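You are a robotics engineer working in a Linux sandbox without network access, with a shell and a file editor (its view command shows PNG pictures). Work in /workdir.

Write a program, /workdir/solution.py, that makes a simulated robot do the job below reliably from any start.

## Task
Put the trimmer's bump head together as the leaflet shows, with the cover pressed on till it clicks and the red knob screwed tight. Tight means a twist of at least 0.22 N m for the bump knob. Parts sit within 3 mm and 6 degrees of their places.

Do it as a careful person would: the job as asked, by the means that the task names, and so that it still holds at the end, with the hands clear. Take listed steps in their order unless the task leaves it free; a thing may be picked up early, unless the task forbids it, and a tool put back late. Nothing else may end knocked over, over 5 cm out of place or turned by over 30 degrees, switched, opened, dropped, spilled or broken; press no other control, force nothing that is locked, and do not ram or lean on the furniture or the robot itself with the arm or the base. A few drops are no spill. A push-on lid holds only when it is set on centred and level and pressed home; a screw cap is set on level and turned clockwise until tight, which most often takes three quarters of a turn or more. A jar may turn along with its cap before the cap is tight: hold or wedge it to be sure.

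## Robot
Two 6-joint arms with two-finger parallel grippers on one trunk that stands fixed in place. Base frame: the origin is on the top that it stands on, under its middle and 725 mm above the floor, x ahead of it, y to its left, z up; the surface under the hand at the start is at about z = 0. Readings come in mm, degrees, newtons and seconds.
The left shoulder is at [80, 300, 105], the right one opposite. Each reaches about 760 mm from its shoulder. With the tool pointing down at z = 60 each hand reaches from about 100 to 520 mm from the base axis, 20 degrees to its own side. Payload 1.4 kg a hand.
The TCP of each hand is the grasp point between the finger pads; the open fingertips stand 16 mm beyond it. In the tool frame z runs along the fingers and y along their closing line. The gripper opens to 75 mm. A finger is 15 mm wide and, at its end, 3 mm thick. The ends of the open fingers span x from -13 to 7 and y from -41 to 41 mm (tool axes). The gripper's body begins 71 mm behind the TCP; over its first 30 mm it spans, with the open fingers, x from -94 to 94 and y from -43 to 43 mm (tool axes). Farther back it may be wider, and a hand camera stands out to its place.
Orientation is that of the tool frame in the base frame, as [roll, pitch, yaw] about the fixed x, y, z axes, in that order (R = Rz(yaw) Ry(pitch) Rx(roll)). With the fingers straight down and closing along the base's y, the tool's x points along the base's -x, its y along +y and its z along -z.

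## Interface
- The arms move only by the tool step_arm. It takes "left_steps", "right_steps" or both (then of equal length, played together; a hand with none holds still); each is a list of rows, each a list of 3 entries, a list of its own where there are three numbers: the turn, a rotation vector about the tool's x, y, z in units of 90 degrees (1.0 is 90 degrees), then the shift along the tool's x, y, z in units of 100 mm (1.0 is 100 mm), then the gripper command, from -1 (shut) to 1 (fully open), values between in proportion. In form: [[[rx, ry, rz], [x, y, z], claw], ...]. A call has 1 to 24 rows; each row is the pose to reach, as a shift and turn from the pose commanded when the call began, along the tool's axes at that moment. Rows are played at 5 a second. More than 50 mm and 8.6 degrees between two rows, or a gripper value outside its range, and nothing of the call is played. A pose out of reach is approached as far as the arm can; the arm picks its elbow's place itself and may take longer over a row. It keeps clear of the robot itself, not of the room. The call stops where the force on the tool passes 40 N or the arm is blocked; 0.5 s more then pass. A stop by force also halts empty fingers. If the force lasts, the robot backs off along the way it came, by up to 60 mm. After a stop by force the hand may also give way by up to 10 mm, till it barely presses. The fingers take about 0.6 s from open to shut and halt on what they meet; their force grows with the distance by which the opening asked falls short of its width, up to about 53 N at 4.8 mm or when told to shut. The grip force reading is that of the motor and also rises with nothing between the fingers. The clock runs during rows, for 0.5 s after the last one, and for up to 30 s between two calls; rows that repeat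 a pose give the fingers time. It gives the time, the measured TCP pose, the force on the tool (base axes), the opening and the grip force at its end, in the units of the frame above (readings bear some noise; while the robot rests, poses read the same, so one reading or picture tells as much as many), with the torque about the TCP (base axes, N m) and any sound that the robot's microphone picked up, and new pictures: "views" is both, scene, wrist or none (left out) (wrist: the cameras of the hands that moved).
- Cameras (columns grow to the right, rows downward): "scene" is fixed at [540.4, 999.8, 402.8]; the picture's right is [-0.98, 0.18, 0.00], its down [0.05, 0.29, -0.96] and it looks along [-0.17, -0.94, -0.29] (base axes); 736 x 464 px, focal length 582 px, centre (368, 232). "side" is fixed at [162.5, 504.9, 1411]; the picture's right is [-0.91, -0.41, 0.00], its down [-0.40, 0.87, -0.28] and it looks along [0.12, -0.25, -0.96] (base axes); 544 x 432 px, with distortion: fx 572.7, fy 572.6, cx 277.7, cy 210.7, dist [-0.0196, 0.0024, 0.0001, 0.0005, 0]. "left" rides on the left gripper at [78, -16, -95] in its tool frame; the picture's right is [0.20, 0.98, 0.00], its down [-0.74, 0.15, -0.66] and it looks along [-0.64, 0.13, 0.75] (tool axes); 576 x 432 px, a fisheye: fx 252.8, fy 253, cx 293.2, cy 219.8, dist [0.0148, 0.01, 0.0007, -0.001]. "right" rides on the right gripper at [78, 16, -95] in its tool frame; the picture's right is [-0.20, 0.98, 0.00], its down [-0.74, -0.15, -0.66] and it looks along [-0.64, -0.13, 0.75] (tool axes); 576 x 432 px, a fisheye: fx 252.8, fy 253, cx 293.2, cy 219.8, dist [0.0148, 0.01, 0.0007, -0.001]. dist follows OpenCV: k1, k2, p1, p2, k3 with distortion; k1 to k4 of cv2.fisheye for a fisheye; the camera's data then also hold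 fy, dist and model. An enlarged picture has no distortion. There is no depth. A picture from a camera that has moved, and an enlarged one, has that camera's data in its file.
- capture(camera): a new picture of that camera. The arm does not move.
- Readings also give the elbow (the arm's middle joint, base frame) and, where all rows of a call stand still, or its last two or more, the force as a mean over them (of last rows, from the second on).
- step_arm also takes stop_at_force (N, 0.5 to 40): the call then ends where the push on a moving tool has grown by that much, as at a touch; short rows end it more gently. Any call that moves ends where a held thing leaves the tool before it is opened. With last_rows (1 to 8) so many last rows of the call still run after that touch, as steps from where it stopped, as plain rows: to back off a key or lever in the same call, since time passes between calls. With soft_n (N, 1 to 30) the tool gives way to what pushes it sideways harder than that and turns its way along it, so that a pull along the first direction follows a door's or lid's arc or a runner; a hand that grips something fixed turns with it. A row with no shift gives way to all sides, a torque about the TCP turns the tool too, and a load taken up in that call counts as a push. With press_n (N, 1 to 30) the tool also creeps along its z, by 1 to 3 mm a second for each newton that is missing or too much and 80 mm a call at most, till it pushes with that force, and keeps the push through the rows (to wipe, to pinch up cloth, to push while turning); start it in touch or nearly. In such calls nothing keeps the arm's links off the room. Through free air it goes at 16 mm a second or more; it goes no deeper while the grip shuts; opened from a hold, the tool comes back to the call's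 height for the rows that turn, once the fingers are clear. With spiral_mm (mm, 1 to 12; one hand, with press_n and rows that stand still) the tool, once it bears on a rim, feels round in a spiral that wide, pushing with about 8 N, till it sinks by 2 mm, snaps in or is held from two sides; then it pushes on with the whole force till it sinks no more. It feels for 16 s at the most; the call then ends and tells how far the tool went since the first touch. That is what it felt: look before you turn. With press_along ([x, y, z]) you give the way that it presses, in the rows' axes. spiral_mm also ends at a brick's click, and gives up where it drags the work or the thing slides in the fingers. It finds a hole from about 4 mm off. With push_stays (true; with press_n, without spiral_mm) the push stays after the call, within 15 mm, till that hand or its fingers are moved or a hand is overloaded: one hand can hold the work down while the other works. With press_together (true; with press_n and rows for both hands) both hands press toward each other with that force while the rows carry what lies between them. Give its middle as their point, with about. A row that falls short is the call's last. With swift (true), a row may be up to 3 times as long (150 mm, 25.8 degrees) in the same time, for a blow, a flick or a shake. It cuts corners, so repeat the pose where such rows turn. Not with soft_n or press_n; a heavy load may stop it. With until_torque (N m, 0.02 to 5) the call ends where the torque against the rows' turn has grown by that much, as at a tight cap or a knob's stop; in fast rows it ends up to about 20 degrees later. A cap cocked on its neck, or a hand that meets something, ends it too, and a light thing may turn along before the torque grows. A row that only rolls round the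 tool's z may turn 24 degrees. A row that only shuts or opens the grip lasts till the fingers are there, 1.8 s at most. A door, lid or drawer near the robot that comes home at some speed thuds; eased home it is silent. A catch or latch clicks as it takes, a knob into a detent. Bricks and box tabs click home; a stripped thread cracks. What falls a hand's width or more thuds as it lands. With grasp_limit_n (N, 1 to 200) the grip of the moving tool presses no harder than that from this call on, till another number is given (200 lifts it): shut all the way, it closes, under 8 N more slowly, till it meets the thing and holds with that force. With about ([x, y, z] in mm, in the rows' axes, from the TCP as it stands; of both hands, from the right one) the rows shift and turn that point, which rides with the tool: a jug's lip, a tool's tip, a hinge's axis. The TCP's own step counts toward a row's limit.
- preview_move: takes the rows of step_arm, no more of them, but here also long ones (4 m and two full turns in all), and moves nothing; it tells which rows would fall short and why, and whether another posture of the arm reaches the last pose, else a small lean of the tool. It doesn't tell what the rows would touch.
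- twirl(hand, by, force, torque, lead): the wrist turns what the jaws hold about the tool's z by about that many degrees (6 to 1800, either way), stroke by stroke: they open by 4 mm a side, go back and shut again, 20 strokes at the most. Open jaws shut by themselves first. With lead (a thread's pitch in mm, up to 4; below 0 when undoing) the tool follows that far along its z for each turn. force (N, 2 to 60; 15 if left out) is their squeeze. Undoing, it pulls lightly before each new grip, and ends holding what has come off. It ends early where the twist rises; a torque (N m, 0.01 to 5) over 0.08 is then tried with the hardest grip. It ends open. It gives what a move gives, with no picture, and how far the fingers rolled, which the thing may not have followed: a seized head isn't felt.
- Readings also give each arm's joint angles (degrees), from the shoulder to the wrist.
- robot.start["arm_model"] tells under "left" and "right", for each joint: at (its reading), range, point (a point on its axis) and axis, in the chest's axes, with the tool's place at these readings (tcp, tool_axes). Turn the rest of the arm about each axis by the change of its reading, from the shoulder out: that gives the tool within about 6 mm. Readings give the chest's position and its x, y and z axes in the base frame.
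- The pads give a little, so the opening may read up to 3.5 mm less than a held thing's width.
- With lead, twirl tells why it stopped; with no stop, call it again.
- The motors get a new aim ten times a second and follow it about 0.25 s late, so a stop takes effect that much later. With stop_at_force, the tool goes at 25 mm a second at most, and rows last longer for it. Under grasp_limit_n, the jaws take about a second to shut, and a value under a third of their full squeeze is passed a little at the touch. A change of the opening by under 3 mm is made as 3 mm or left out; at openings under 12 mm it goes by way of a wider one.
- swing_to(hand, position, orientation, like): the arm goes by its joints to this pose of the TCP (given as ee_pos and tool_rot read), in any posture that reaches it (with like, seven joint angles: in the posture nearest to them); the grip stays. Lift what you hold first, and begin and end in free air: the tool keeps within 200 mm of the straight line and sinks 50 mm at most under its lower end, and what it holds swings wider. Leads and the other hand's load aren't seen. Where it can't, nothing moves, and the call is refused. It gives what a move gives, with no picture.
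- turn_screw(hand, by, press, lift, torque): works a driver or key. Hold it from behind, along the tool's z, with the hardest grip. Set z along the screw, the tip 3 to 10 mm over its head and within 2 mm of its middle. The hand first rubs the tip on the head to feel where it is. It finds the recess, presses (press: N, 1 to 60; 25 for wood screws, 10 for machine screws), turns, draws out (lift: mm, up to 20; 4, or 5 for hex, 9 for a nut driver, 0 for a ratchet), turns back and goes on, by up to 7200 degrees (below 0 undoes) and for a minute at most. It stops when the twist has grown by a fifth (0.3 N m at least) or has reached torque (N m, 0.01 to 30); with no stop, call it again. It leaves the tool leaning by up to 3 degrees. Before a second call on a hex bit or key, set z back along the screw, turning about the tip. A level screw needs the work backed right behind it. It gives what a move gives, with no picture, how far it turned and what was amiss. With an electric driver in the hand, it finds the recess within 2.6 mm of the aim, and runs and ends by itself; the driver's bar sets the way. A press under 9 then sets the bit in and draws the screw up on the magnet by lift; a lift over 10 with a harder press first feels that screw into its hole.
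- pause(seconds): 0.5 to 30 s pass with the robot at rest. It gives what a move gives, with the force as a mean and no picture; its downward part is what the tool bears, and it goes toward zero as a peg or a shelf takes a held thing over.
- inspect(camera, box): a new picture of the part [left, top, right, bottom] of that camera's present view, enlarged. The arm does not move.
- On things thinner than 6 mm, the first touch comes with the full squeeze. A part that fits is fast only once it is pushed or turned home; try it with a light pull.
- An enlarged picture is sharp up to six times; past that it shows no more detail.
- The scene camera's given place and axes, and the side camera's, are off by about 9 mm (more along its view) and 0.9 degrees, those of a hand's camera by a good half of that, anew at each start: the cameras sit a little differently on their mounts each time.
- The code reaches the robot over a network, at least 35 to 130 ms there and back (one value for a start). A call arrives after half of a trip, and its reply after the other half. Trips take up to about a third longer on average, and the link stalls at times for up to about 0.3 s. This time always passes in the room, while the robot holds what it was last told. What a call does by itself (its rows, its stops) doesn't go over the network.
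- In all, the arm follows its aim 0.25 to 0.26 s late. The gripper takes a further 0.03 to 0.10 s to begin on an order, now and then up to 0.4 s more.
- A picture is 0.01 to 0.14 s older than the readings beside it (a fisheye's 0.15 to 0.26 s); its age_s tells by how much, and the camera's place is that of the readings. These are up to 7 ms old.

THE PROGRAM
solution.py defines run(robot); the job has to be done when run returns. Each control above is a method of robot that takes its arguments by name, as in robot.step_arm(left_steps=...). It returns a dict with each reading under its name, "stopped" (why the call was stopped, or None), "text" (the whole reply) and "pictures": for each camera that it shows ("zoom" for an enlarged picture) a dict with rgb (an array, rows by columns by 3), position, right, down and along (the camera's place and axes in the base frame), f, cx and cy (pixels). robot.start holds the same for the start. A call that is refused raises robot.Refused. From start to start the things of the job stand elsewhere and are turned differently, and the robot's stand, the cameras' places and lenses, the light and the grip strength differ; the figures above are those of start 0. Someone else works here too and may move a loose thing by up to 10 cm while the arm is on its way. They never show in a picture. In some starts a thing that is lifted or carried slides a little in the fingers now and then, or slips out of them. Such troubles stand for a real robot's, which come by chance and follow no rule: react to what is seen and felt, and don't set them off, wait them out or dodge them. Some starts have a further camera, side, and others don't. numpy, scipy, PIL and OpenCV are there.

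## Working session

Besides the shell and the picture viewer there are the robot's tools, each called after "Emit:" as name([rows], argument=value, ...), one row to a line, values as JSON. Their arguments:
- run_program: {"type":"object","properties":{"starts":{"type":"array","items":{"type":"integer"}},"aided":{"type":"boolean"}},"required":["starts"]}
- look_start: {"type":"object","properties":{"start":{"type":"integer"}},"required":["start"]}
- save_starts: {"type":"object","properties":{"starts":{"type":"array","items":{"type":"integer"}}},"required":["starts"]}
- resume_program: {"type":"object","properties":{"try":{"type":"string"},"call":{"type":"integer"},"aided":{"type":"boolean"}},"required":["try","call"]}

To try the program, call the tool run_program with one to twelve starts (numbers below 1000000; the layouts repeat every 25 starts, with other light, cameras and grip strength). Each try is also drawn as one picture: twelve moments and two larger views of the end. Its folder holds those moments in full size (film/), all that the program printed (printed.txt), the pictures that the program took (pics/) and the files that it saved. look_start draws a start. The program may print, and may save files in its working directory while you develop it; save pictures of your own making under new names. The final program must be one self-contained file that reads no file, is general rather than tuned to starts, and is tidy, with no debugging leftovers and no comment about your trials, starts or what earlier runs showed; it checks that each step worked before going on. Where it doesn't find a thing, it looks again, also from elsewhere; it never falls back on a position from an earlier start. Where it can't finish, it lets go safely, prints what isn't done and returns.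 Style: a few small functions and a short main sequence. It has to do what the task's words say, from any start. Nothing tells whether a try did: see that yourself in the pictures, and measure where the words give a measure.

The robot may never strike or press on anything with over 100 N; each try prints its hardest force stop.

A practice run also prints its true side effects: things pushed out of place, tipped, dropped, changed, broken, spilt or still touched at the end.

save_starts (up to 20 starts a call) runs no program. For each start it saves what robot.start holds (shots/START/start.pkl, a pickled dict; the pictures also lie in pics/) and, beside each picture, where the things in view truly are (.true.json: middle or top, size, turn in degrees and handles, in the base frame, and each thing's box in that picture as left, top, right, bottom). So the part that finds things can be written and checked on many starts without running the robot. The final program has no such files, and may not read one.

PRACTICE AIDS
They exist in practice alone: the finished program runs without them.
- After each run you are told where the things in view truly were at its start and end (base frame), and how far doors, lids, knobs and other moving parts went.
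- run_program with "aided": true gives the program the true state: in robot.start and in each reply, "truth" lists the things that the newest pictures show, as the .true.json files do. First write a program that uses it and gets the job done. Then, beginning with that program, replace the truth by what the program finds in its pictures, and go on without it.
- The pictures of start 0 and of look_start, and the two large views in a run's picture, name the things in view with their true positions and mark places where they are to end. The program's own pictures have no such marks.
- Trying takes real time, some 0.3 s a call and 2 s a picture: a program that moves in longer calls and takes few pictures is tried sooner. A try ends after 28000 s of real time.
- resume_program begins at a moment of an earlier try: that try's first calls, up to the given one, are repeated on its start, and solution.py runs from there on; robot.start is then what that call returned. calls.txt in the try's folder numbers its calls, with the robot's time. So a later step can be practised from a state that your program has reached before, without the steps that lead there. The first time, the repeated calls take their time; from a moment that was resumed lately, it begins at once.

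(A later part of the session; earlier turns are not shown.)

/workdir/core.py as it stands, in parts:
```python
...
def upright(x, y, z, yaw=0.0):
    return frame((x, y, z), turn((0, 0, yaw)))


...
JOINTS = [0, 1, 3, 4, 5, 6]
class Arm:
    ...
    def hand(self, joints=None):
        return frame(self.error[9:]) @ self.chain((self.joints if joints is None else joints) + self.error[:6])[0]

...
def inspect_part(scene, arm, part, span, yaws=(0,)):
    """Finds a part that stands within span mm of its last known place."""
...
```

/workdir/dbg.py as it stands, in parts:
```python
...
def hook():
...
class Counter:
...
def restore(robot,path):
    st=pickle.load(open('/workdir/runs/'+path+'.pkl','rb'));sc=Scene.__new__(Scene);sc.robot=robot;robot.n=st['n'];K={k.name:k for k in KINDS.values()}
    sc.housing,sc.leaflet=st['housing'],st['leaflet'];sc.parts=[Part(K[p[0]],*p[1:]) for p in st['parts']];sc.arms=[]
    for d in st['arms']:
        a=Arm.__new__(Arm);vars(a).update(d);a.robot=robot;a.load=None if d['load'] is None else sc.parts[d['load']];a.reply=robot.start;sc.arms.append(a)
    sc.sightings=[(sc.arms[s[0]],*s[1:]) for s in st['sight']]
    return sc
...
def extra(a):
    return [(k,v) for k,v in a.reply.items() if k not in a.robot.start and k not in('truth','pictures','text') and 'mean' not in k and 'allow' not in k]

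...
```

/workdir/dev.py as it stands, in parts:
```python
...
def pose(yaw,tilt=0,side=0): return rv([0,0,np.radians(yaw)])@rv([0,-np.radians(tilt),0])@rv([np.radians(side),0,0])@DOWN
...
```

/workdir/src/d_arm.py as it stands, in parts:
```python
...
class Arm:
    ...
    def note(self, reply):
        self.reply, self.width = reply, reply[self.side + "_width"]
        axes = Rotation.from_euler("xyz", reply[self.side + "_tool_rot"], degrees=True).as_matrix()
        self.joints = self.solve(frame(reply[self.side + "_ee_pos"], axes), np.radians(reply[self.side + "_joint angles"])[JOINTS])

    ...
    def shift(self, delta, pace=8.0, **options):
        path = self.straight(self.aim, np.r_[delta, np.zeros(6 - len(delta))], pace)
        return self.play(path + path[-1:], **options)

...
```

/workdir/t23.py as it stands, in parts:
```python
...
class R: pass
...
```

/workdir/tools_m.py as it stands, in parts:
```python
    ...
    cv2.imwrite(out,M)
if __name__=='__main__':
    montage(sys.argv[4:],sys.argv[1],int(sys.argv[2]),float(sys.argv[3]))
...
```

Emit:
run_program(starts=[12,5])

```text
start 12: the program ran to its end; ended at 547 s after 437 calls; force stops 0; side effects: none; picture: runs/033_start12/film.png
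truly, at the start (base frame, mm): line eyelet middle [473.0, 376.0, 8.0], turned 137.0 degrees; line eyelet middle [375.0, 104.0, 8.0], turned 163.0 degrees; coil spring middle [468.0, 159.0, 12.0], turned -112.0 degrees; line spool middle [368.0, 218.0, 24.0], turned 53.0 degrees; spool cover middle [300.0, -62.0, 11.0], turned -41.0 degrees; bump knob middle [188.0, -94.0, 13.0], turned 96.0 degrees; flower pot middle [240.0, -410.0, 37.0], turned -135.0 degrees; flower pot middle [127.0, -481.0, 60.0], turned -135.0 degrees; leaflet middle [516.0, -89.0, 133.0], turned -136.0 degrees
truly, at the end (base frame, mm): line eyelet middle [240.0, 99.0, 74.0], turned 45.0 degrees; line eyelet middle [297.0, 155.0, 74.0], turned -133.0 degrees; coil spring middle [468.0, 159.0, 12.0], turned -112.0 degrees; line spool middle [368.0, 218.0, 24.0], turned 53.0 degrees; spool cover middle [300.0, -62.0, 11.0], turned -41.0 degrees; bump knob middle [188.0, -94.0, 13.0], turned 96.0 degrees; flower pot middle [240.0, -410.0, 37.0], turned -135.0 degrees; flower pot middle [127.0, -481.0, 60.0], turned -135.0 degrees; leaflet middle [516.0, -89.0, 133.0], turned -136.0 degrees
Trying again: the eyelet isn't where it was.
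Trying again: the eyelet doesn't sit in its place.
Trying again: the eyelet can't be reached.
Trying again: the eyelet can't be reached.
Trying again: the eyelet can't be reached.
Trying again: the eyelet can't be reached.
Trying again: the eyelet can't be reached.
Stopped: the eyelet couldn't be put in. Not done: eyelet, spring, spool, cover, knob
real 1049

start 5: the program ran to its end; ended at 163 s after 85 calls; force stops 0; side effects: none; picture: runs/033_start5/film.png
truly, at the start (base frame, mm): line eyelet middle [329.0, 248.0, 8.0], turned 97.0 degrees; line eyelet middle [541.0, 297.0, 8.0], turned 77.0 degrees; coil spring middle [430.0, 39.0, 12.0], turned -135.0 degrees; line spool middle [249.0, 78.0, 24.0], turned -45.0 degrees; spool cover middle [236.0, -88.0, 11.0], turned 50.0 degrees; bump knob middle [431.0, -43.0, 13.0], turned -86.0 degrees; flower pot middle [382.0, -410.0, 37.0], turned -135.0 degrees; flower pot middle [269.0, -481.0, 60.0], turned -135.0 degrees; leaflet middle [549.0, -149.0, 133.0], turned -136.0 degrees
truly, at the end (base frame, mm): line eyelet middle [329.0, 248.0, 8.0], turned 97.0 degrees; line eyelet middle [541.0, 297.0, 8.0], turned 77.0 degrees; coil spring middle [430.0, 39.0, 12.0], turned -135.0 degrees; line spool middle [249.0, 78.0, 24.0], turned -45.0 degrees; spool cover middle [236.0, -88.0, 11.0], turned 50.0 degrees; bump knob middle [431.0, -43.0, 13.0], turned -86.0 degrees; flower pot middle [269.0, -481.0, 60.0], turned -135.0 degrees; flower pot middle [382.0, -410.0, 37.0], turned -135.0 degrees; leaflet middle [549.0, -149.0, 133.0], turned -136.0 degrees
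Trying again: the eyelet isn't where it was.
Stopped: row 1 steps farther than a row can; nothing moved. Not done: eyelet, eyelet, spring, spool, cover, knob
real 249
```

```bash
cd /workdir; cut -c1-170 runs/033_start12/dbg.txt | head -90
```

```text
[1] fit fingers 0.58 [  1.6   2.6 -12.4] moved [  1.6   2.6 -12.4] [ 0.4  0.1 -0.2]
[2] fit fingers 0.63 [-3.6  6.3 -4.2] moved [-3.6  6.3 -4.2] [-0.1 -0.   0.1]
[3] fit housing 0.57 [275.3 123.9   3.2] moved [-0.2  0.5  0.8] [-0.3 -0.1  0.1]
[4] fit housing 0.58 [266.7 125.9   1. ] moved [-8.  -1.5  1. ] [-1.1  0.4 -0.3]
[5] fit housing 0.38 [267.1 127.7  -2.8] moved [-2.8  0.3 -2.8] [ 0.6  0.8 -0.2]
[6] fit housing 0.54 [267.7 126.7   0.5] moved [-1.3  0.2  0.5] [-0.2  0.2 -0.2]
[7] fit housing 0.55 [270.6 124.7   1.2] moved [ 1.9 -2.   1.2] [-0.6 -0.4 -0. ]
[8] fit housing 0.53 [267.8 124.7   0.3] moved [-1.2 -1.9  0.3] [-0.4  0.4  0.2]
[9] fit housing 0.55 [248.7 144.8   6. ] moved [-20.3  18.4   6. ] [ 0.3 -2.2  7.6]
[10] fit housing 0.54 [276.8 122.9  -1.1] moved [ 5.7 -3.4 -1.1] [-0.4 -0.  -0.3]
[11] fit housing 0.57 [270.1 125.7   4.2] moved [-1.4  0.1  4.2] [0.3 0.4 0.3]
[12] fit housing 0.51 [271.6 129.3   2.3] moved [0.7 2.4 2.3] [0.4 0.1 0.3]
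[13] fit housing 0.50 [270.  128.3  -0.2] moved [-0.7  0.9 -0.2] [ 0.1  0.2 -0.2]
[14] fit leaflet 0.31 [516.9 -88.9  -2. ] moved [ 0.1 -0.5 -2. ] [ 0.1 -0.   1.3]
[14] saved install0 41 real 111
[14] saved clear 41 real 111
[15] fit cover 0.32 [304.  -59.6   3.9] moved [-1.  -1.6  3.9] [ 0.1 -0.2  0. ]
[16] fit cover 0.33 [283.5 218.2   0.9] moved [-3.5 -5.8  0.9] [-0.1  0.2 -0. ]
[17] fit spool 0.25 [298.5 -67.7   4.8] moved [-0.5 -3.7  4.8] [  0.2  -0.  -32.4]
[18] fit spool 0.41 [371.9 221.8   1.6] moved [ 0.9 -2.2  1.6] [  0.    0.  -37.6]
[19] fit knob 0.20 [301.1 -58.3   0.4] moved [-3.9  2.7  0.4] [ 0.   0.1 -0. ]
[20] fit knob 0.37 [192.2 -91.   -0.6] moved [ 1.2 -0.  -0.6] [ 0.  -0.2  0.1]
[21] fit spring 0.21 [300.7 236.9   0.3] moved [-16.3   9.9   0.3] [ 0. -0. -0.]
[21] fit eyelet 0.25 [316.2 228.8   0.1] moved [-0.8  1.8  0.1] [  0.    0.  -10.6]
[22] fit spring 0.15 [267.3 240.2  -0. ] moved [-10.7 -16.8  -0. ] [-0.  0. -0.]
[22] fit eyelet 0.00 [285.8 239.7   0. ] moved [  7.8 -17.3   0. ] [0. 0. 0.]
[23] fit spring 0.05 [374.1  85.9   0.1] moved [ -2.9 -12.1   0.1] [-0. -0.  0.]
[23] fit eyelet 0.37 [378.1 105.3   3.2] moved [1.1 7.3 3.2] [ -0.1   0.4 -16.5]
[24] fit spring 0.22 [300.8 237.    0. ] moved [-10.2 -17.    0. ] [ 0.  0. -0.]
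[24] fit eyelet 0.63 [305.2 248.2  -0.1] moved [-5.8 -5.8 -0.1] [ 0.   0.  79.5]
[25] fit spring 0.07 [355.3 185.9  -0.2] moved [23.3  3.9 -0.2] [-0.   0.1  0. ]
[26] fit spring 0.09 [379.4 188.2  -0. ] moved [-15.6 -11.8  -0. ] [-0. -0.  0.]
[27] fit spring 0.12 [345.4 191.4  -0.4] moved [  4.4 -20.6  -0.4] [-0.1  0.  -0. ]
[28] fit spring 0.00 [473.4 162.8   0. ] moved [12.4 10.8  0. ] [0. 0. 0.]
[29] fit spring 0.00 [505.9 175.4   0. ] moved [20.9  5.4  0. ] [0. 0. 0.]
[30] fit spring 0.09 [302.2 -52.1   0. ] moved [6.2 5.9 0. ] [ 0.1  0.1 -0. ]
[31] fit spring 0.09 [187.2 116.8  -0.3] moved [11.2  0.8 -0.3] [-0.  0.  0.]
[32] fit spring 0.05 [ 75.3 171.8   0.1] moved [ 16.3 -16.2   0.1] [-0.  0.  0.]
[33] fit cover 0.01 [305.5 -38.7   0. ] moved [ 6.5 16.3  0. ] [0. 0. 0.]
[34] fit spring 0.05 [471.8 357.8  -0.1] moved [  1.8 -13.2  -0.1] [-0. -0.  0.]
[35] fit spring 0.11 [362.6 106.1  -1.2] moved [-11.4  11.1  -1.2] [0.  0.  0.1]
[36] fit spring 0.39 [471.1 157.2   1.2] moved [ 1.1 -3.8  1.2] [-0.3 -0.   0.1]
[37] fit cover 0.39 [302.3 -59.6   2.5] moved [0.3 1.4 2.5] [-0.1  0.1 -0.1]
[38] fit eyelet 0.57 [377.2 105.4   0.7] moved [-1.   0.1  0.7] [ 0.   0.1 -1. ]
[38] move eyelet left 12 6.0 True [299.  155.8  66. ]
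[39] fit eyelet 0.60 [377.3 105.6   0.9] moved [0.1 0.2 0.3] [-0.1 -0.   0.1]
[40] fit eyelet 0.60 [377.3 105.8   0.8] moved [ 0.   0.2 -0.1] [-0.1 -0.   0.1]
[41] fit eyelet 0.42 [375.9 106.6  20.9] moved [-0.3  0.1  0.7] [-0.2 -0.1  0.1]
[41] saved hover 86 real 236
[42] fit eyelet 0.37 [298.4 155.1  96. ] moved [ 0.3 -0.3 -0.3] [-0.3 -0.3 -1.3]
[42] fit housing 0.48 [270.4 128.2  -0.3] moved [-0.4  0.6 -0.3] [-0.2 -0.1 -0. ]
[43] fit eyelet 0.42 [298.4 156.2  87.9] moved [ 0.1 -0.1 -0.1] [-0.3 -0.1 -0.5]
[43] fit housing 0.49 [269.6 128.2  -1.2] moved [-1.2  0.6 -1.2] [-0.  -0.   0.2]
[44] fit eyelet 0.41 [302.1 160.6  81.6] moved [0.1 0.1 0. ] [-0.1 -0.1 -0.6]
[44] fit housing 0.51 [269.8 127.1  -1.1] moved [-1.1 -0.5 -1.1] [-0.1 -0.2 -0.2]
[44] rim [46.8  0.7 82.7] [46.8 -0.1 82. ] 0.41 lag [-0.3 -0.5 -8.4]
[45] fit eyelet 0.46 [297.3 155.3  76. ] moved [-0.3  0.   0.3] [-0.3 -0.   0.3]
[45] fit housing 0.50 [269.8 127.1  -0.5] moved [-1.1 -0.5 -0.5] [-0.1 -0.2 -0.2]
[45] try 0 [ 0.2  0.7 -6.5] [-0.6  0.2 -0.1] 0.2 lag [-0.7 -0.  -2.5]
[46] fit housing 0.56 [270.  126.7   0.2] moved [-0.9 -0.9  0.2] [-0.1 -0.1 -0.2]
[46] fit eyelet 0.34 [299.3 155.5  65.6] moved [ 1.2  0.5 -0.6] [ 1.2 -1.5  0.7]
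[46] seated eyelet 0.34 [ 1.2 -0.5 -0.6] [-0.2 -2.   0.7]
[46] saved install1 101 real 282
[47] fit eyelet 0.09 [332.2 218.8   3.2] moved [ 27.  -29.4   3.2] [ -0.   -0.  -73.5]
[47] FAILED the eyelet isn't where it was
[47] saved clear 103 real 287
[48] fit eyelet 0.52 [476.6 373.8   2.5] moved [6.6 2.8 2.5] [ -0.2   0.  -44. ]
[49] fit eyelet 0.55 [472.5 377.7  -1.4] moved [-4.1  3.9 -1.4] [0.2 0.  0.4]
[49] move eyelet left 12 6.0 True [242.6  99.4  66. ]
[50] fit eyelet 0.62 [472.2 378.1  -0.7] moved [-0.3  0.4  0.8] [0.2 0.  0.2]
[51] fit eyelet 0.57 [472.2 377.3  -0.5] moved [ 0.  -0.8  0.2] [ 0.2 -0.  -0. ]
[52] fit eyelet 0.49 [471.7 378.4  19.4] moved [ 0.1 -0.5 -0.8] [ 0.5  0.2 -0.9]
[52] saved hover 119 real 329
[53] fit eyelet 0.42 [243.2 100.2  96.5] moved [-0.1  0.1  0.2] [-0.3 -0.4 -0.1]
[53] fit housing 0.55 [269.5 126.1   0.6] moved [-1.3 -1.5  0.6] [-0.4 -0.  -0.2]
[54] fit eyelet 0.45 [241.6  98.9  89. ] moved [ 0.  -0.1 -0.1] [-0.2 -0.2  0.2]
[54] fit housing 0.55 [269.1 125.4   0.5] moved [-1.7 -2.2  0.5] [-0.4  0.1 -0.2]
[55] fit eyelet 0.46 [238.2  94.3  83.4] moved [ 0.2 -0.  -0.1] [ 0.1 -0.3 -0.2]
[55] fit housing 0.56 [269.  125.4   0.2] moved [-1.9 -2.2  0.2] [-0.3  0.1 -0.1]
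[55] rim [-44.2  -0.6  83. ] [-44.   -1.6  82. ] 0.40 lag [-0.7 -0.4 -8.5]
[56] fit eyelet 0.44 [239.3  98.2  83.4] moved [-0.1  0.2  0.1] [0.2 0.1 0.3]
[56] fit housing 0.57 [269.2 125.8   0.2] moved [-1.6 -1.8  0.2] [-0.3  0.  -0.1]
[56] try 0 [ 0.9 -0.2 -0.1] [-0.6 -0.1  0.3] 0.1 lag [ 0.  -0.4 -8.3]
[57] fit eyelet 0.46 [240.5  98.8  83.5] moved [0.1 0.  0. ] [-0.2  0.   0.3]
[57] fit housing 0.56 [269.2 125.4   0.2] moved [-1.6 -2.1  0.2] [-0.4 -0.  -0.2]
[57] try 1 [-0.6  0.2 -0.1] [-0.2 -0.   0.6] 0.1 lag [-0.6 -0.6 -8.3]
[58] fit eyelet 0.48 [240.1  98.3  77. ] moved [ 0. -0.  0.] [-0.1 -0.2 -0.3]
[58] fit housing 0.57 [269.2 125.8   0.3] moved [-1.6 -1.8  0.3] [-0.3  0.  -0.1]
[58] try 2 [ 0.3  0.3 -6.7] [-0.5 -0.1  0.3] 0.1 lag [-0.6 -0.3 -1.9]
[59] fit housing 0.58 [269.6 125.5   0.5] moved [-1.2 -2.1  0.5] [-0.4 -0.  -0.1]
```

```bash
cd /workdir && tail -32 runs/033_start5/dbg.txt | cut -c1-170; tail -8 runs/033_start5/calls.txt | cut -c1-250
```

```text
[9] fit housing 0.49 [421.3 126.9   2.2] moved [11.8  0.5  2.2] [ 0.4 -0.3 -0.5]
[10] fit housing 0.16 [411.5 130.3   2.6] moved [-0.3  3.3  2.6] [-0.1  0.4 -0.2]
[11] fit housing 0.57 [413.3 129.4   3.9] moved [1.5 2.4 3.9] [ 0.5  0.  -0.2]
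[12] fit housing 0.53 [410.2 127.8   1.5] moved [-1.8  0.5  1.5] [ 0.6 -0.1 -0.3]
[13] fit housing 0.43 [411.1 128.5   1.9] moved [-0.1  1.8  1.9] [ 0.3 -0.1  0.2]
[14] fit housing 0.54 [411.8 126.9   0.4] moved [0.6 0.2 0.4] [-0.  -0.  -0.3]
[15] fit leaflet 0.23 [ 556.  -144.1   -0.4] moved [10.8  0.9 -0.4] [ 0.  -0.   0.6]
[15] saved install0 42 real 107
[15] saved clear 42 real 107
[16] fit cover 0.45 [235.2 -89.9   6.8] moved [2.2 1.1 6.8] [-0.6  0.1 -0.1]
[17] fit spool 0.20 [238.7 -81.4   7.8] moved [2.7 3.6 7.8] [ -0.2  -0.  -47.3]
[18] fit spool 0.08 [421.4 -39.2   1.1] moved [-0.6  0.8  1.1] [ 0.  -0.1 14.8]
[19] fit knob 0.40 [432.1 -48.    1.7] moved [-1.9  1.   1.7] [-0.1 -0.1  0. ]
[20] fit spring 0.00 [453.2 176.8   0. ] moved [-19.8 -17.2   0. ] [0. 0. 0.]
[20] fit eyelet 0.00 [474.8 180.1   0. ] moved [  1.8 -13.9   0. ] [ 0.  0. 30.]
[21] fit spring 0.00 [481.8 164.7   0. ] moved [-6.2 -8.3  0. ] [0. 0. 0.]
[21] fit eyelet 0.00 [487.6 165.5   0. ] moved [-0.4 -7.5  0. ] [  0.   0. -75.]
[22] fit spring 0.24 [433.5  34.9   1.2] moved [11.5 -0.1  1.2] [-0.1 -0.1 -0. ]
[22] fit eyelet 0.20 [433.8  33.8  -0.1] moved [11.8 -1.2 -0.1] [-0.   0.  31.2]
[23] fit eyelet 0.47 [542.4 288.9   2. ] moved [-2.6 10.9  2. ] [  -0.1   -0.1 -103.3]
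[24] fit eyelet 0.20 [ 92.  298.8  -0.1] moved [-6.  14.8 -0.1] [  0.   -0.  -59.2]
[25] fit eyelet 0.43 [331.7 243.3   2.5] moved [ 5.7 -1.7  2.5] [ -0.2  -0.1 -84.4]
[26] fit spool 0.43 [251.   80.6   0.4] moved [ 0.  -2.4  0.4] [  0.1   0.1 -44.8]
[27] fit eyelet 0.02 [578.8 276.3   2.9] moved [ 36.4 -12.7   2.9] [  0.   -0.  -90.1]
[27] FAILED the eyelet isn't where it was
[27] saved clear 67 real 190
[28] fit eyelet 0.46 [543.1 294.2   3.1] moved [ 4.1 -1.8  3.1] [-0.   0.1 76.5]
[29] fit eyelet 0.52 [549.2 297.2   4.3] moved [6.1 3.  4.3] [0.1 0.1 0.7]
[29] move eyelet left 12 12.0 True [382.9  98.8  66. ]
[30] fit eyelet 0.59 [551.9 298.1   5.9] moved [2.7 0.9 1.6] [ 0.1 -0.   0.4]
[31] fit eyelet 0.28 [560.6 298.8  10.8] moved [8.7 0.6 4.9] [-0.   0.   1.7]
[31] saved clear 81 real 234
77 150.0 s step_arm
78 150.0 s inspect
79 151.8 s step_arm
80 151.9 s inspect
81 153.8 s step_arm
82 158.0 s step_arm
83 161.8 s step_arm
84 162.8 s step_arm
```

```bash
cd /workdir && sed -n 90,125p runs/033_start12/dbg.txt | cut -c1-170; cat tools_m.py; cat > mon.py <<'E'
import sys,cv2,numpy as np
def sheet(files,cols=4,size=470,out='/workdir/tmp/v.png'):
    T=[]
    for f in files:
        im=cv2.imread(f)
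        if im is None: continue
        s=size/max(im.shape[:2]);im=cv2.resize(im,None,fx=s,fy=s,interpolation=cv2.INTER_AREA)
        t=np.zeros((size,size,3),np.uint8);t[:im.shape[0],:im.shape[1]]=im[:size,:size]
        cv2.putText(t,f.replace('runs/','').replace('/fits','').replace('start',''),(3,16),0,.5,(255,255,0),1);T.append(t)
    cols=min(cols,len(T));T+=[T[0]*0]*(-len(T)%cols)
    cv2.imwrite(out,np.vstack([np.hstack(T[i:i+cols]) for i in range(0,len(T),cols)]))
if __name__=='__main__':
    F=[]
    for a in sys.argv[1:]:
        r,ns=a.split(':');r=r.replace('_','_start')
        F+=[f'runs/{r}/fits/%03d.jpg'%int(n) for n in ns.split(',')]
    sheet(F,size=470 if len(F)>3 else 560)
E
python3 mon.py 033_12:16,24,59,46 033_5:27,29,30,31
```

```text
[59] fit housing 0.58 [269.6 125.5   0.5] moved [-1.2 -2.1  0.5] [-0.4 -0.  -0.1]
[59] fit eyelet 0.47 [239.   99.   69.8] moved [-2.3  1.2  3.1] [-0.1 -0.2  0.3]
[59] seated eyelet 0.47 [-0.8  2.5  3.1] [-0.2 -0.1  0.3]
[59] FAILED the eyelet doesn't sit in its place
[59] saved clear 139 real 388
[60] fit eyelet 0.17 [470.4 156.2   0.5] moved [-11.6  -1.8   0.5] [-0.  -0.  38.8]
[61] fit eyelet 0.30 [231.9  20.   -0.1] moved [-7.1 -3.  -0.1] [-0.  -0.  40.8]
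[62] fit eyelet 0.15 [ 93.  388.2   0.2] moved [-5.  -0.8  0.2] [ 0.   0.  -0.3]
[63] fit eyelet 0.31 [350.6 123.    0.2] moved [-17.4  -8.    0.2] [  0.1   0.1 -45.3]
[64] fit eyelet 0.07 [223.5  24.1  -0.1] moved [ 5.5 19.1 -0.1] [  0.    0.  -56.9]
[65] fit eyelet 0.12 [338.2 196.8  -0.1] moved [15.2 11.8 -0.1] [-0.   0.1 19.5]
[66] fit eyelet 0.29 [392.4 205.5  -0.1] moved [ 0.4 14.5 -0.1] [  0.    0.1 -29.8]
[67] fit eyelet 0.26 [346.4 208.3   0.1] moved [-0.6 14.3  0.1] [ 0.  -0.  24.2]
[68] fit eyelet 0.12 [597.1 109.7   0.1] moved [ -1.9 -12.3   0.1] [  0.  -0. -46.]
[69] fit eyelet 0.22 [320.7  88.2   0. ] moved [-17.3  -9.8   0. ] [  0.    0.  -44.9]
[70] fit eyelet 0.00 [302.6 -38.5   0. ] moved [ 6.6 16.5  0. ] [  0.   0. -90.]
[71] fit eyelet 0.00 [532.7  33.6   0. ] moved [  5.7 -10.4   0. ] [  0.   0. -15.]
[72] fit eyelet 0.21 [465.4 166.1   0.8] moved [  4.4 -15.9   0.8] [ -0.   0. -30.]
[73] fit eyelet 0.10 [183.  482.8  -0.5] moved [ 7.  -5.2 -0.5] [-0.  -0.  63.5]
[74] fit eyelet 0.00 [386.5 236.6   0. ] moved [ 15.5 -20.4   0. ] [  0.   0. -75.]
[75] fit eyelet 0.07 [112.1 491.9  -0. ] moved [-21.9 -11.1  -0. ] [  0.    0.  -45.2]
[76] fit eyelet 0.25 [344.1 222.4  -0.6] moved [ 9.1 10.4 -0.6] [ 0.  0. 82.]
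[77] fit eyelet 0.00 [371.   72.5   0. ] moved [-3.   7.5  0. ] [  0.   0. -30.]
[78] fit eyelet 0.00 [365.5 107.8   0. ] moved [-5.5 -2.2  0. ] [  0.   0. -60.]
[79] fit eyelet 0.00 [295.3  76.3   0. ] moved [-27.7  -3.7   0. ] [  0.   0. -90.]
[80] fit eyelet 0.21 [180.9 123.5   0.2] moved [7.9 1.5 0.2] [  0.   -0.1 -45.2]
[81] fit eyelet 0.31 [472.2 155.2  -0.1] moved [23.2 -8.8 -0.1] [  0.   -0.  -14.4]
[82] fit eyelet 0.22 [373.2 194.3  -0. ] moved [ 8.2 12.3 -0. ] [  0.   -0.  -15.3]
[83] fit eyelet 0.31 [176.6 -93.4   0.2] moved [ 9.6 -8.4  0.2] [ -0.    0.  -90.3]
[84] fit eyelet 0.22 [472.4 157.4   0.3] moved [-3.6  2.4  0.3] [ -0.    0.  -26.4]
[85] fit eyelet 0.11 [251.   44.7  -0.1] moved [-3.  12.7 -0.1] [-0.  -0.  45.1]
[86] fit eyelet 0.17 [347.8 230.   -0. ] moved [ 6.8 -0.  -0. ] [  0.   -0.  -16.6]
[87] fit eyelet 0.18 [285.1 -70.7   0.1] moved [7.1 8.3 0.1] [ -0.   0. -86.]
[88] fit eyelet 0.28 [364.7 196.    0.2] moved [29.7  2.   0.2] [  0.1  -0.  -13.4]
[89] fit eyelet 0.00 [472.  146.7   0. ] moved [  8.  -11.3   0. ] [  0.   0. -90.]
[90] fit eyelet 0.12 [ 92.5 394.8  -0.2] moved [-5.5 -0.2 -0.2] [ -0.   -0.  -90.5]
import sys,cv2,numpy as np
def montage(files,out,cols=3,scale=1.0,labels=None):
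    ims=[cv2.imread(f) if isinstance(f,str) else f for f in files]
    ims=[cv2.resize(i,None,fx=scale,fy=scale,interpolation=cv2.INTER_AREA if scale<1 else cv2.INTER_CUBIC) for i in ims]
    h=max(i.shape[0] for i in ims);w=max(i.shape[1] for i in ims)
    rows=(len(ims)+cols-1)//cols
    M=np.zeros((rows*h,cols*w,3),np.uint8)
    for k,i in enumerate(ims):
        r,c=divmod(k,cols);M[r*h:r*h+i.shape[0],c*w:c*w+i.shape[1]]=i
        l=labels[k] if labels else (files[k][-28:] if isinstance(files[k],str) else str(k))
        cv2.putText(M,l,(c*w+3,r*h+14),0,0.45,(0,0,0),3);cv2.putText(M,l,(c*w+3,r*h+14),0,0.45,(0,255,255),1)
    cv2.imwrite(out,M)
if __name__=='__main__':
    montage(sys.argv[4:],sys.argv[1],int(sys.argv[2]),float(sys.argv[3]))
def grid(rgb,box,out,scale=3,step=20):
    x0,y0,x1,y1=box
    im=cv2.resize(np.ascontiguousarray(rgb[y0:y1,x0:x1,::-1]),None,fx=scale,fy=scale,interpolation=cv2.INTER_CUBIC)
    for x in range((x0//step+1)*step,x1,step):
        X=int((x-x0+.5)*scale);cv2.putText(im,str(x),(X-12,12),0,0.4,(255,0,0),1)
        for y in range((y0//step+1)*step,y1,step): cv2.circle(im,(X,int((y-y0+.5)*scale)),1,(255,0,255),-1)
    for y in range((y0//step+1)*step,y1,step): cv2.putText(im,str(y),(0,int((y-y0+.5)*scale)+4),0,0.4,(255,0,0),1)
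    if out: cv2.imwrite(out,im)
    return im
```

View /workdir/tmp/v.png

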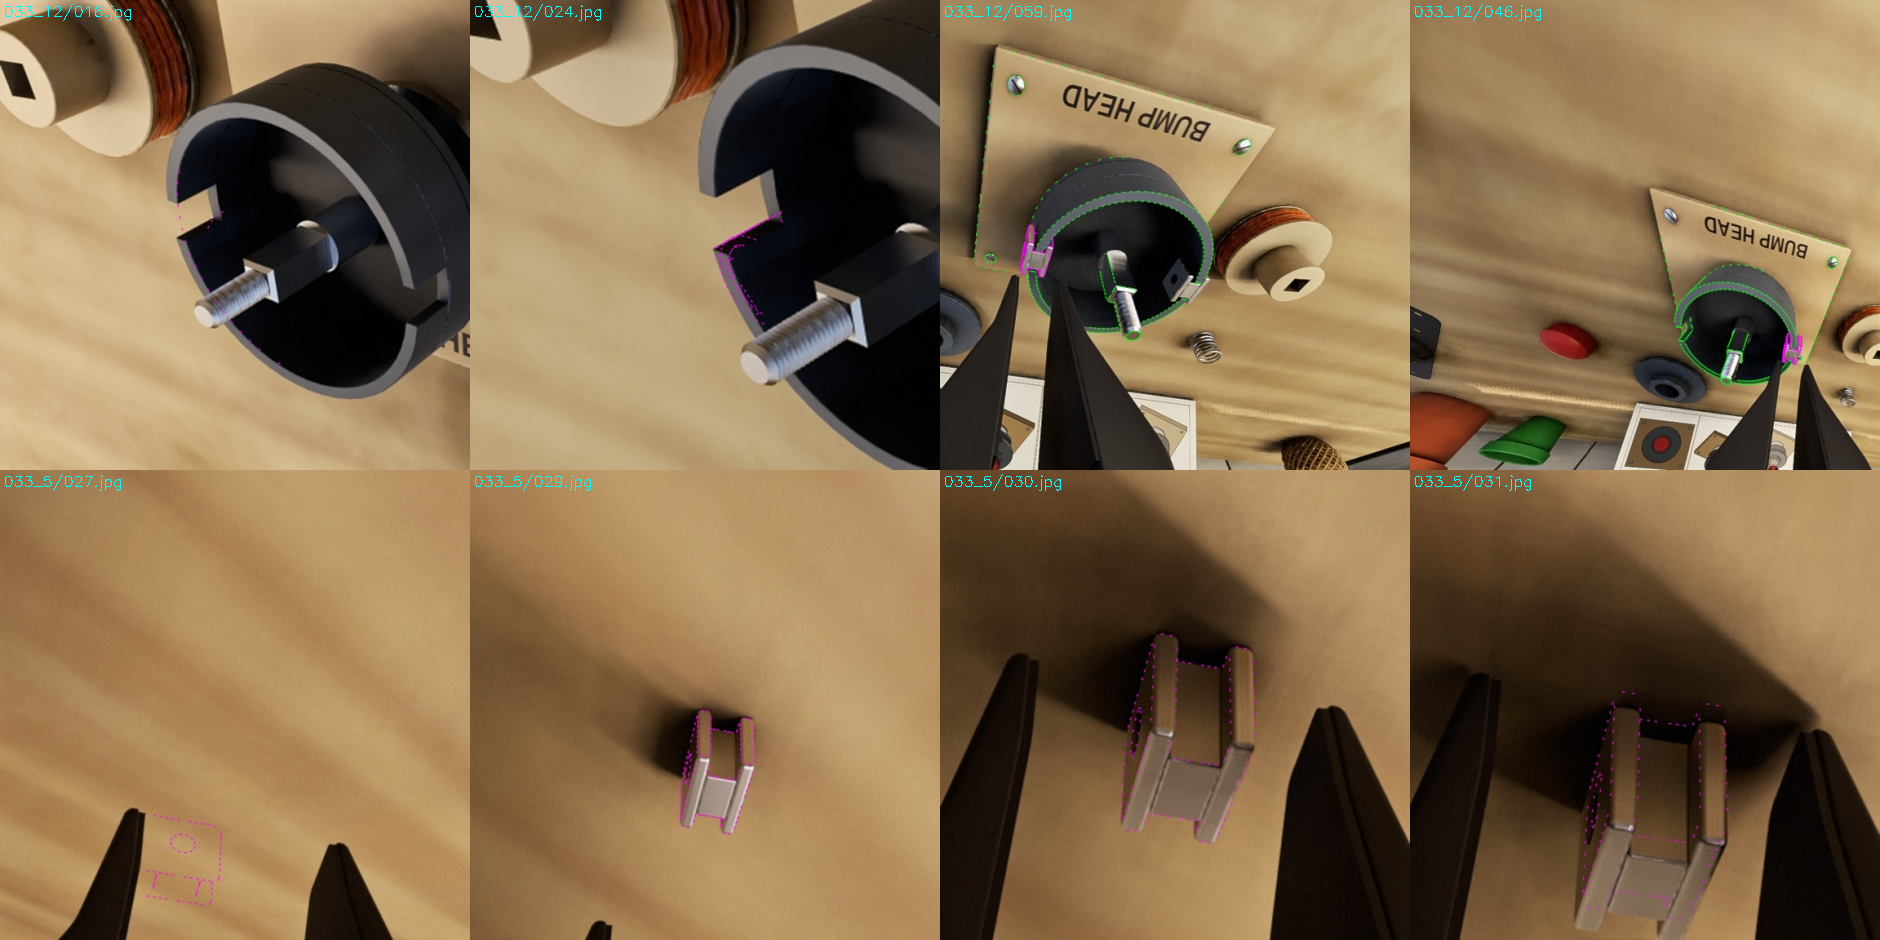

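```bash
cd /workdir && sed -n 60,85p runs/033_start5/calls.txt | tr '\n' ';'; ls runs/033_start5/pics | tail -16; grep -a 'play\|saved' runs/033_start5/dbg.txt | cut -c1-200; python3 - <<'E'
import pickle,numpy as np,core
from core import *
from dbg import restore
from t23 import R
for tag in ('clear_67','clear_81'):
    r=R();r.start=None;sc=restore(r,'033_start5/'+tag);a=sc.arms[0]
    print(np.degrees(a.joints),np.degrees(a.aim),a.hand()[:3,3],a.hand(a.aim)[:3,3],np.degrees(a.error[:9]),a.error[9:],a.width,a.load)
print(np.degrees(a.low),np.degrees(a.high))
E
```

```text
60 110.4 s step_arm;61 111.4 s step_arm;62 111.4 s capture;63 112.3 s inspect;64 118.4 s step_arm;65 119.4 s step_arm;66 124.0 s step_arm;67 124.0 s inspect;68 126.6 s step_arm;69 129.9 s step_arm;70 135.9 s step_arm;71 137.7 s step_arm;72 137.7 s capture;73 137.8 s inspect;74 144.5 s step_arm;75 146.9 s step_arm;76 146.9 s inspect;77 150.0 s step_arm;78 150.0 s inspect;79 151.8 s step_arm;80 151.9 s inspect;81 153.8 s step_arm;82 158.0 s step_arm;83 161.8 s step_arm;84 162.8 s step_arm;075_right.json
075_right.png
076_zoom.json
076_zoom.png
081_zoom.json
081_zoom.png
088_left.json
088_left.png
089_zoom.json
089_zoom.png
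093_zoom.json
093_zoom.png
095_zoom.json
095_zoom.png
097_zoom.json
097_zoom.png
[15] saved install0 42 real 107
[15] saved clear 42 real 107
[27] saved clear 67 real 190
[31] saved clear 81 real 234
[  1.9  63.9  20.9  89.6  89.1 -10.1] [  2.   61.2  24.8  86.5  89.1 -10.3] [536.9 289.6  61.8] [541.  289.3  68.1] [-0.3  0.  -0.  -5.  -1.5 -1.1  0.   0.1  0.1] [-20.2   2.    3.5] 29.9 None
[  0.9  62.1  31.6  78.7  88.9 -10.5] [  0.8  63.7  29.8  79.7  89.  -10.3] [551.7 298.   32.4] [551.4 299.4  25.9] [-0.3  0.  -0.  -5.  -1.5 -1.1  0.   0.1  0.1] [-20.2   2.    3.5] 29.9 None
[-146.5  -86.5   20.   -86.5   35.  -116.5] [171.5 116.5 173.5  86.5 145.  116.5]
```

View /workdir/runs/033_start5/film.png

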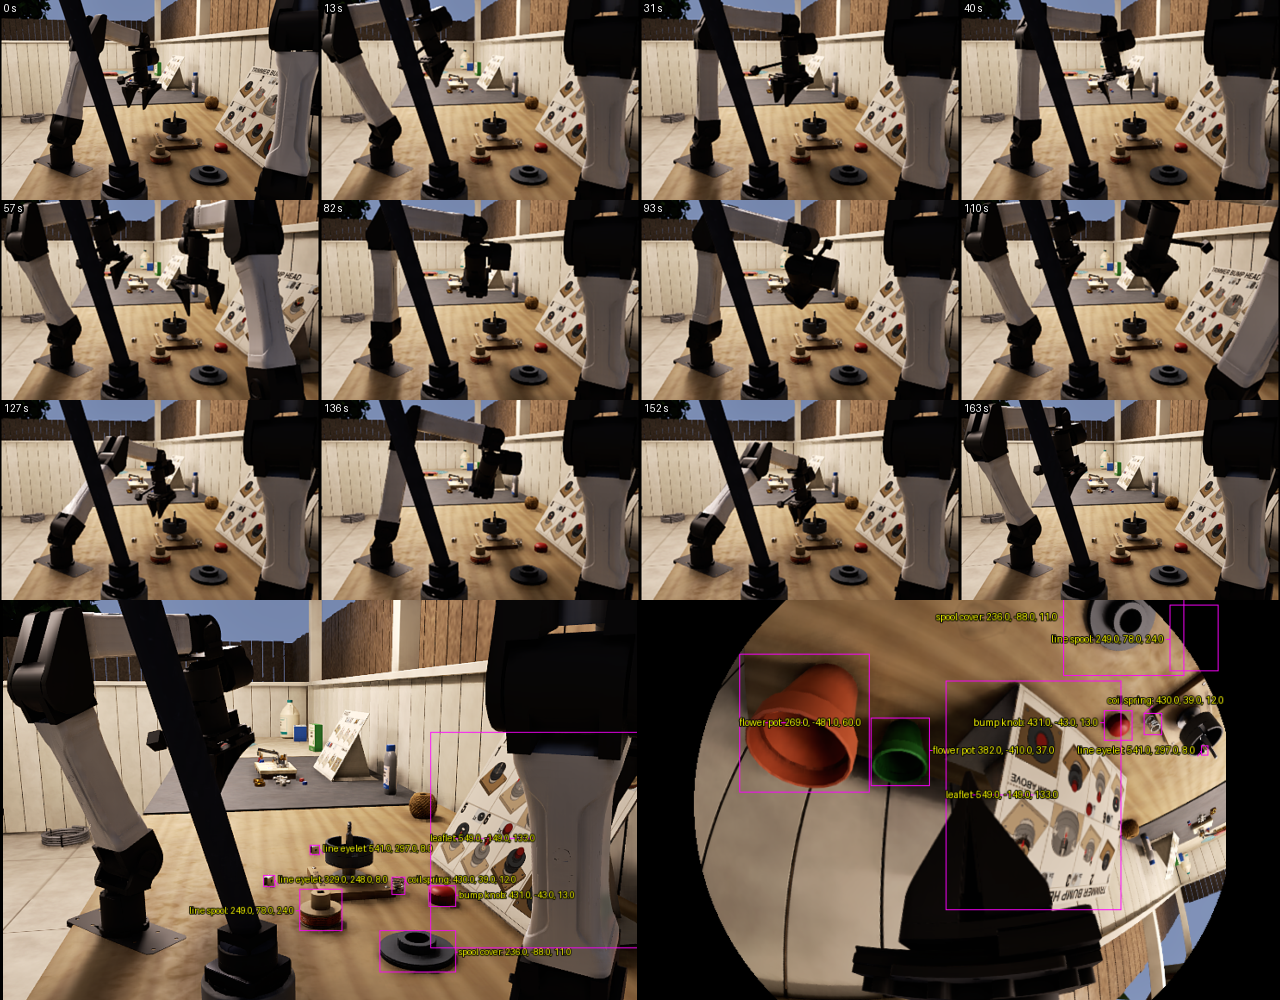

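```bash
cd /workdir && cat > solution.py <<'E'
import sys; sys.path.insert(0,'/workdir')
from dbg import *
def run(robot):
    hook();robot=Counter(robot);sc=restore(robot,'033_start5/clear_67');a=sc.arms[0]
    part=sc.parts[0];P=upright(543,294,0,np.radians(77))
    def rep(tag):
        r=a.reply;print(tag,r['t'],np.array(r['left_joint angles'])[JOINTS],np.degrees(a.joints),'aim',np.degrees(a.aim),r['left_ee_pos'],r['left_tool_rot'],extra(a))
        part.pose=P.copy()
        try: inspect_part(sc,a,part,30);print('    ',part.pose[:3,3],a.hand()[:3,3])
        except Failed as e: print('    ',e)
    a.note(robot.start);rep('start')
    a.note(robot.pause(seconds=1));rep('pause')
    for k in range(4):
        a.shift((2,0,-12));rep('down');a.note(robot.pause(seconds=1));rep('pause')
E
```

```text
(no output)
```

Emit:
resume_program(try="033_start5", call=66)

```text
start 5: the program ran to its end; ended at 142 s after 19 calls; force stops 0; side effects: none; picture: runs/034_start5/film.png
truly, at the start (base frame, mm): line eyelet middle [329.0, 248.0, 8.0], turned 97.0 degrees; line eyelet middle [541.0, 297.0, 8.0], turned 77.0 degrees; coil spring middle [430.0, 39.0, 12.0], turned -135.0 degrees; line spool middle [249.0, 78.0, 24.0], turned -45.0 degrees; spool cover middle [236.0, -88.0, 11.0], turned 50.0 degrees; bump knob middle [431.0, -43.0, 13.0], turned -86.0 degrees; flower pot middle [382.0, -410.0, 37.0], turned -135.0 degrees; flower pot middle [269.0, -481.0, 60.0], turned -135.0 degrees; leaflet middle [549.0, -149.0, 133.0], turned -136.0 degrees
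truly, at the end (base frame, mm): line eyelet middle [329.0, 248.0, 8.0], turned 97.0 degrees; line eyelet middle [541.0, 297.0, 8.0], turned 77.0 degrees; coil spring middle [430.0, 39.0, 12.0], turned -135.0 degrees; line spool middle [249.0, 78.0, 24.0], turned -45.0 degrees; spool cover middle [236.0, -88.0, 11.0], turned 50.0 degrees; bump knob middle [431.0, -43.0, 13.0], turned -86.0 degrees; flower pot middle [269.0, -481.0, 60.0], turned -135.0 degrees; flower pot middle [382.0, -410.0, 37.0], turned -135.0 degrees; leaflet middle [549.0, -149.0, 133.0], turned -136.0 degrees
start 124.0 [  1.9  64.1  20.6  89.7  89.1 -10.1] [  1.9  64.1  20.7  89.7  89.1 -10.1] aim [  2.   61.2  24.8  86.5  89.1 -10.3] [535.9, 289.0, 59.2] [179.9, 5.6, 167.9] []
     the eyelet isn't where it was
pause 126.2 [  1.9  64.1  20.5  89.2  89.1 -10.1] [  1.9  64.1  20.5  89.2  89.1 -10.2] aim [  2.   61.2  24.8  86.5  89.1 -10.3] [538.7, 289.2, 59.6] [179.8, 6.3, 167.9] []
     [536.9 297.   -6.2] [539.8 289.8  62.3]
down 127.8 [  1.9  59.7  28.8  83.   89.1 -10.1] [  1.9  59.4  29.2  82.8  89.1 -10.1] aim [  1.9  60.   30.   82.5  89.1 -10.3] [543.8, 289.1, 60.8] [179.4, 8.6, 167.9] []
     the eyelet isn't where it was
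pause 129.9 [  1.9  60.   28.3  83.4  89.1 -10.1] [  1.9  59.7  28.8  83.1  89.1 -10.1] aim [  1.9  60.   30.   82.5  89.1 -10.3] [543.5, 289.1, 60.3] [179.4, 8.4, 167.9] []
     [551.7 296.8   5.6] [544.6 289.7  63.8]
down 131.8 [  1.7  59.9  32.1  80.   89.1 -10.2] [  1.7  59.9  32.2  80.   89.1 -10.2] aim [  1.9  59.6  33.6  79.4  89.1 -10.3] [545.7, 290.3, 44.6] [179.5, 8.0, 168.0] []
     [553.5 298.1   4.4] [546.8 291.   48. ]
pause 134.0 [  1.9  60.   31.9  80.1  89.1 -10.1] [  1.9  60.   31.8  80.1  89.1 -10.1] aim [  1.9  59.6  33.6  79.4  89.1 -10.3] [546.3, 288.8, 44.8] [179.5, 8.1, 167.9] []
     [547.  296.6   3.9] [547.4 289.4  48.2]
down 135.7 [  1.9  59.7  35.4  77.5  89.1 -10.1] [  1.9  59.8  35.2  77.6  89.1 -10.1] aim [  1.9  59.6  36.3  76.6  89.1 -10.3] [545.2, 289.0, 32.3] [179.6, 7.4, 167.9] []
     [545.5 296.9   2.9] [546.3 289.6  35.4]
pause 137.9 [  1.9  59.7  35.4  77.5  89.1 -10.1] [  1.9  59.5  35.7  77.3  89.1 -10.1] aim [  1.9  59.6  36.3  76.6  89.1 -10.3] [545.2, 289.0, 32.3] [179.6, 7.5, 167.9] []
     [545.5 296.9   2.9] [546.3 289.6  35.5]
down 139.6 [  1.7  59.9  37.4  74.8  89.1 -10.2] [  1.7  59.9  37.5  74.8  89.1 -10.2] aim [  1.9  60.   38.4  74.2  89.1 -10.4] [549.0, 290.4, 21.6] [179.5, 7.9, 168.0] []
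     [544.  298.4  -0. ] [550.1 291.1  24.9]
pause 141.8 [  1.9  60.1  37.3  74.9  89.1 -10.1] [  1.9  60.3  37.   75.   89.1 -10.1] aim [  1.9  60.   38.4  74.2  89.1 -10.4] [549.1, 289.0, 20.0] [179.5, 7.7, 167.9] []
     [544.8 297.    2.4] [550.2 289.7  23.3]
```

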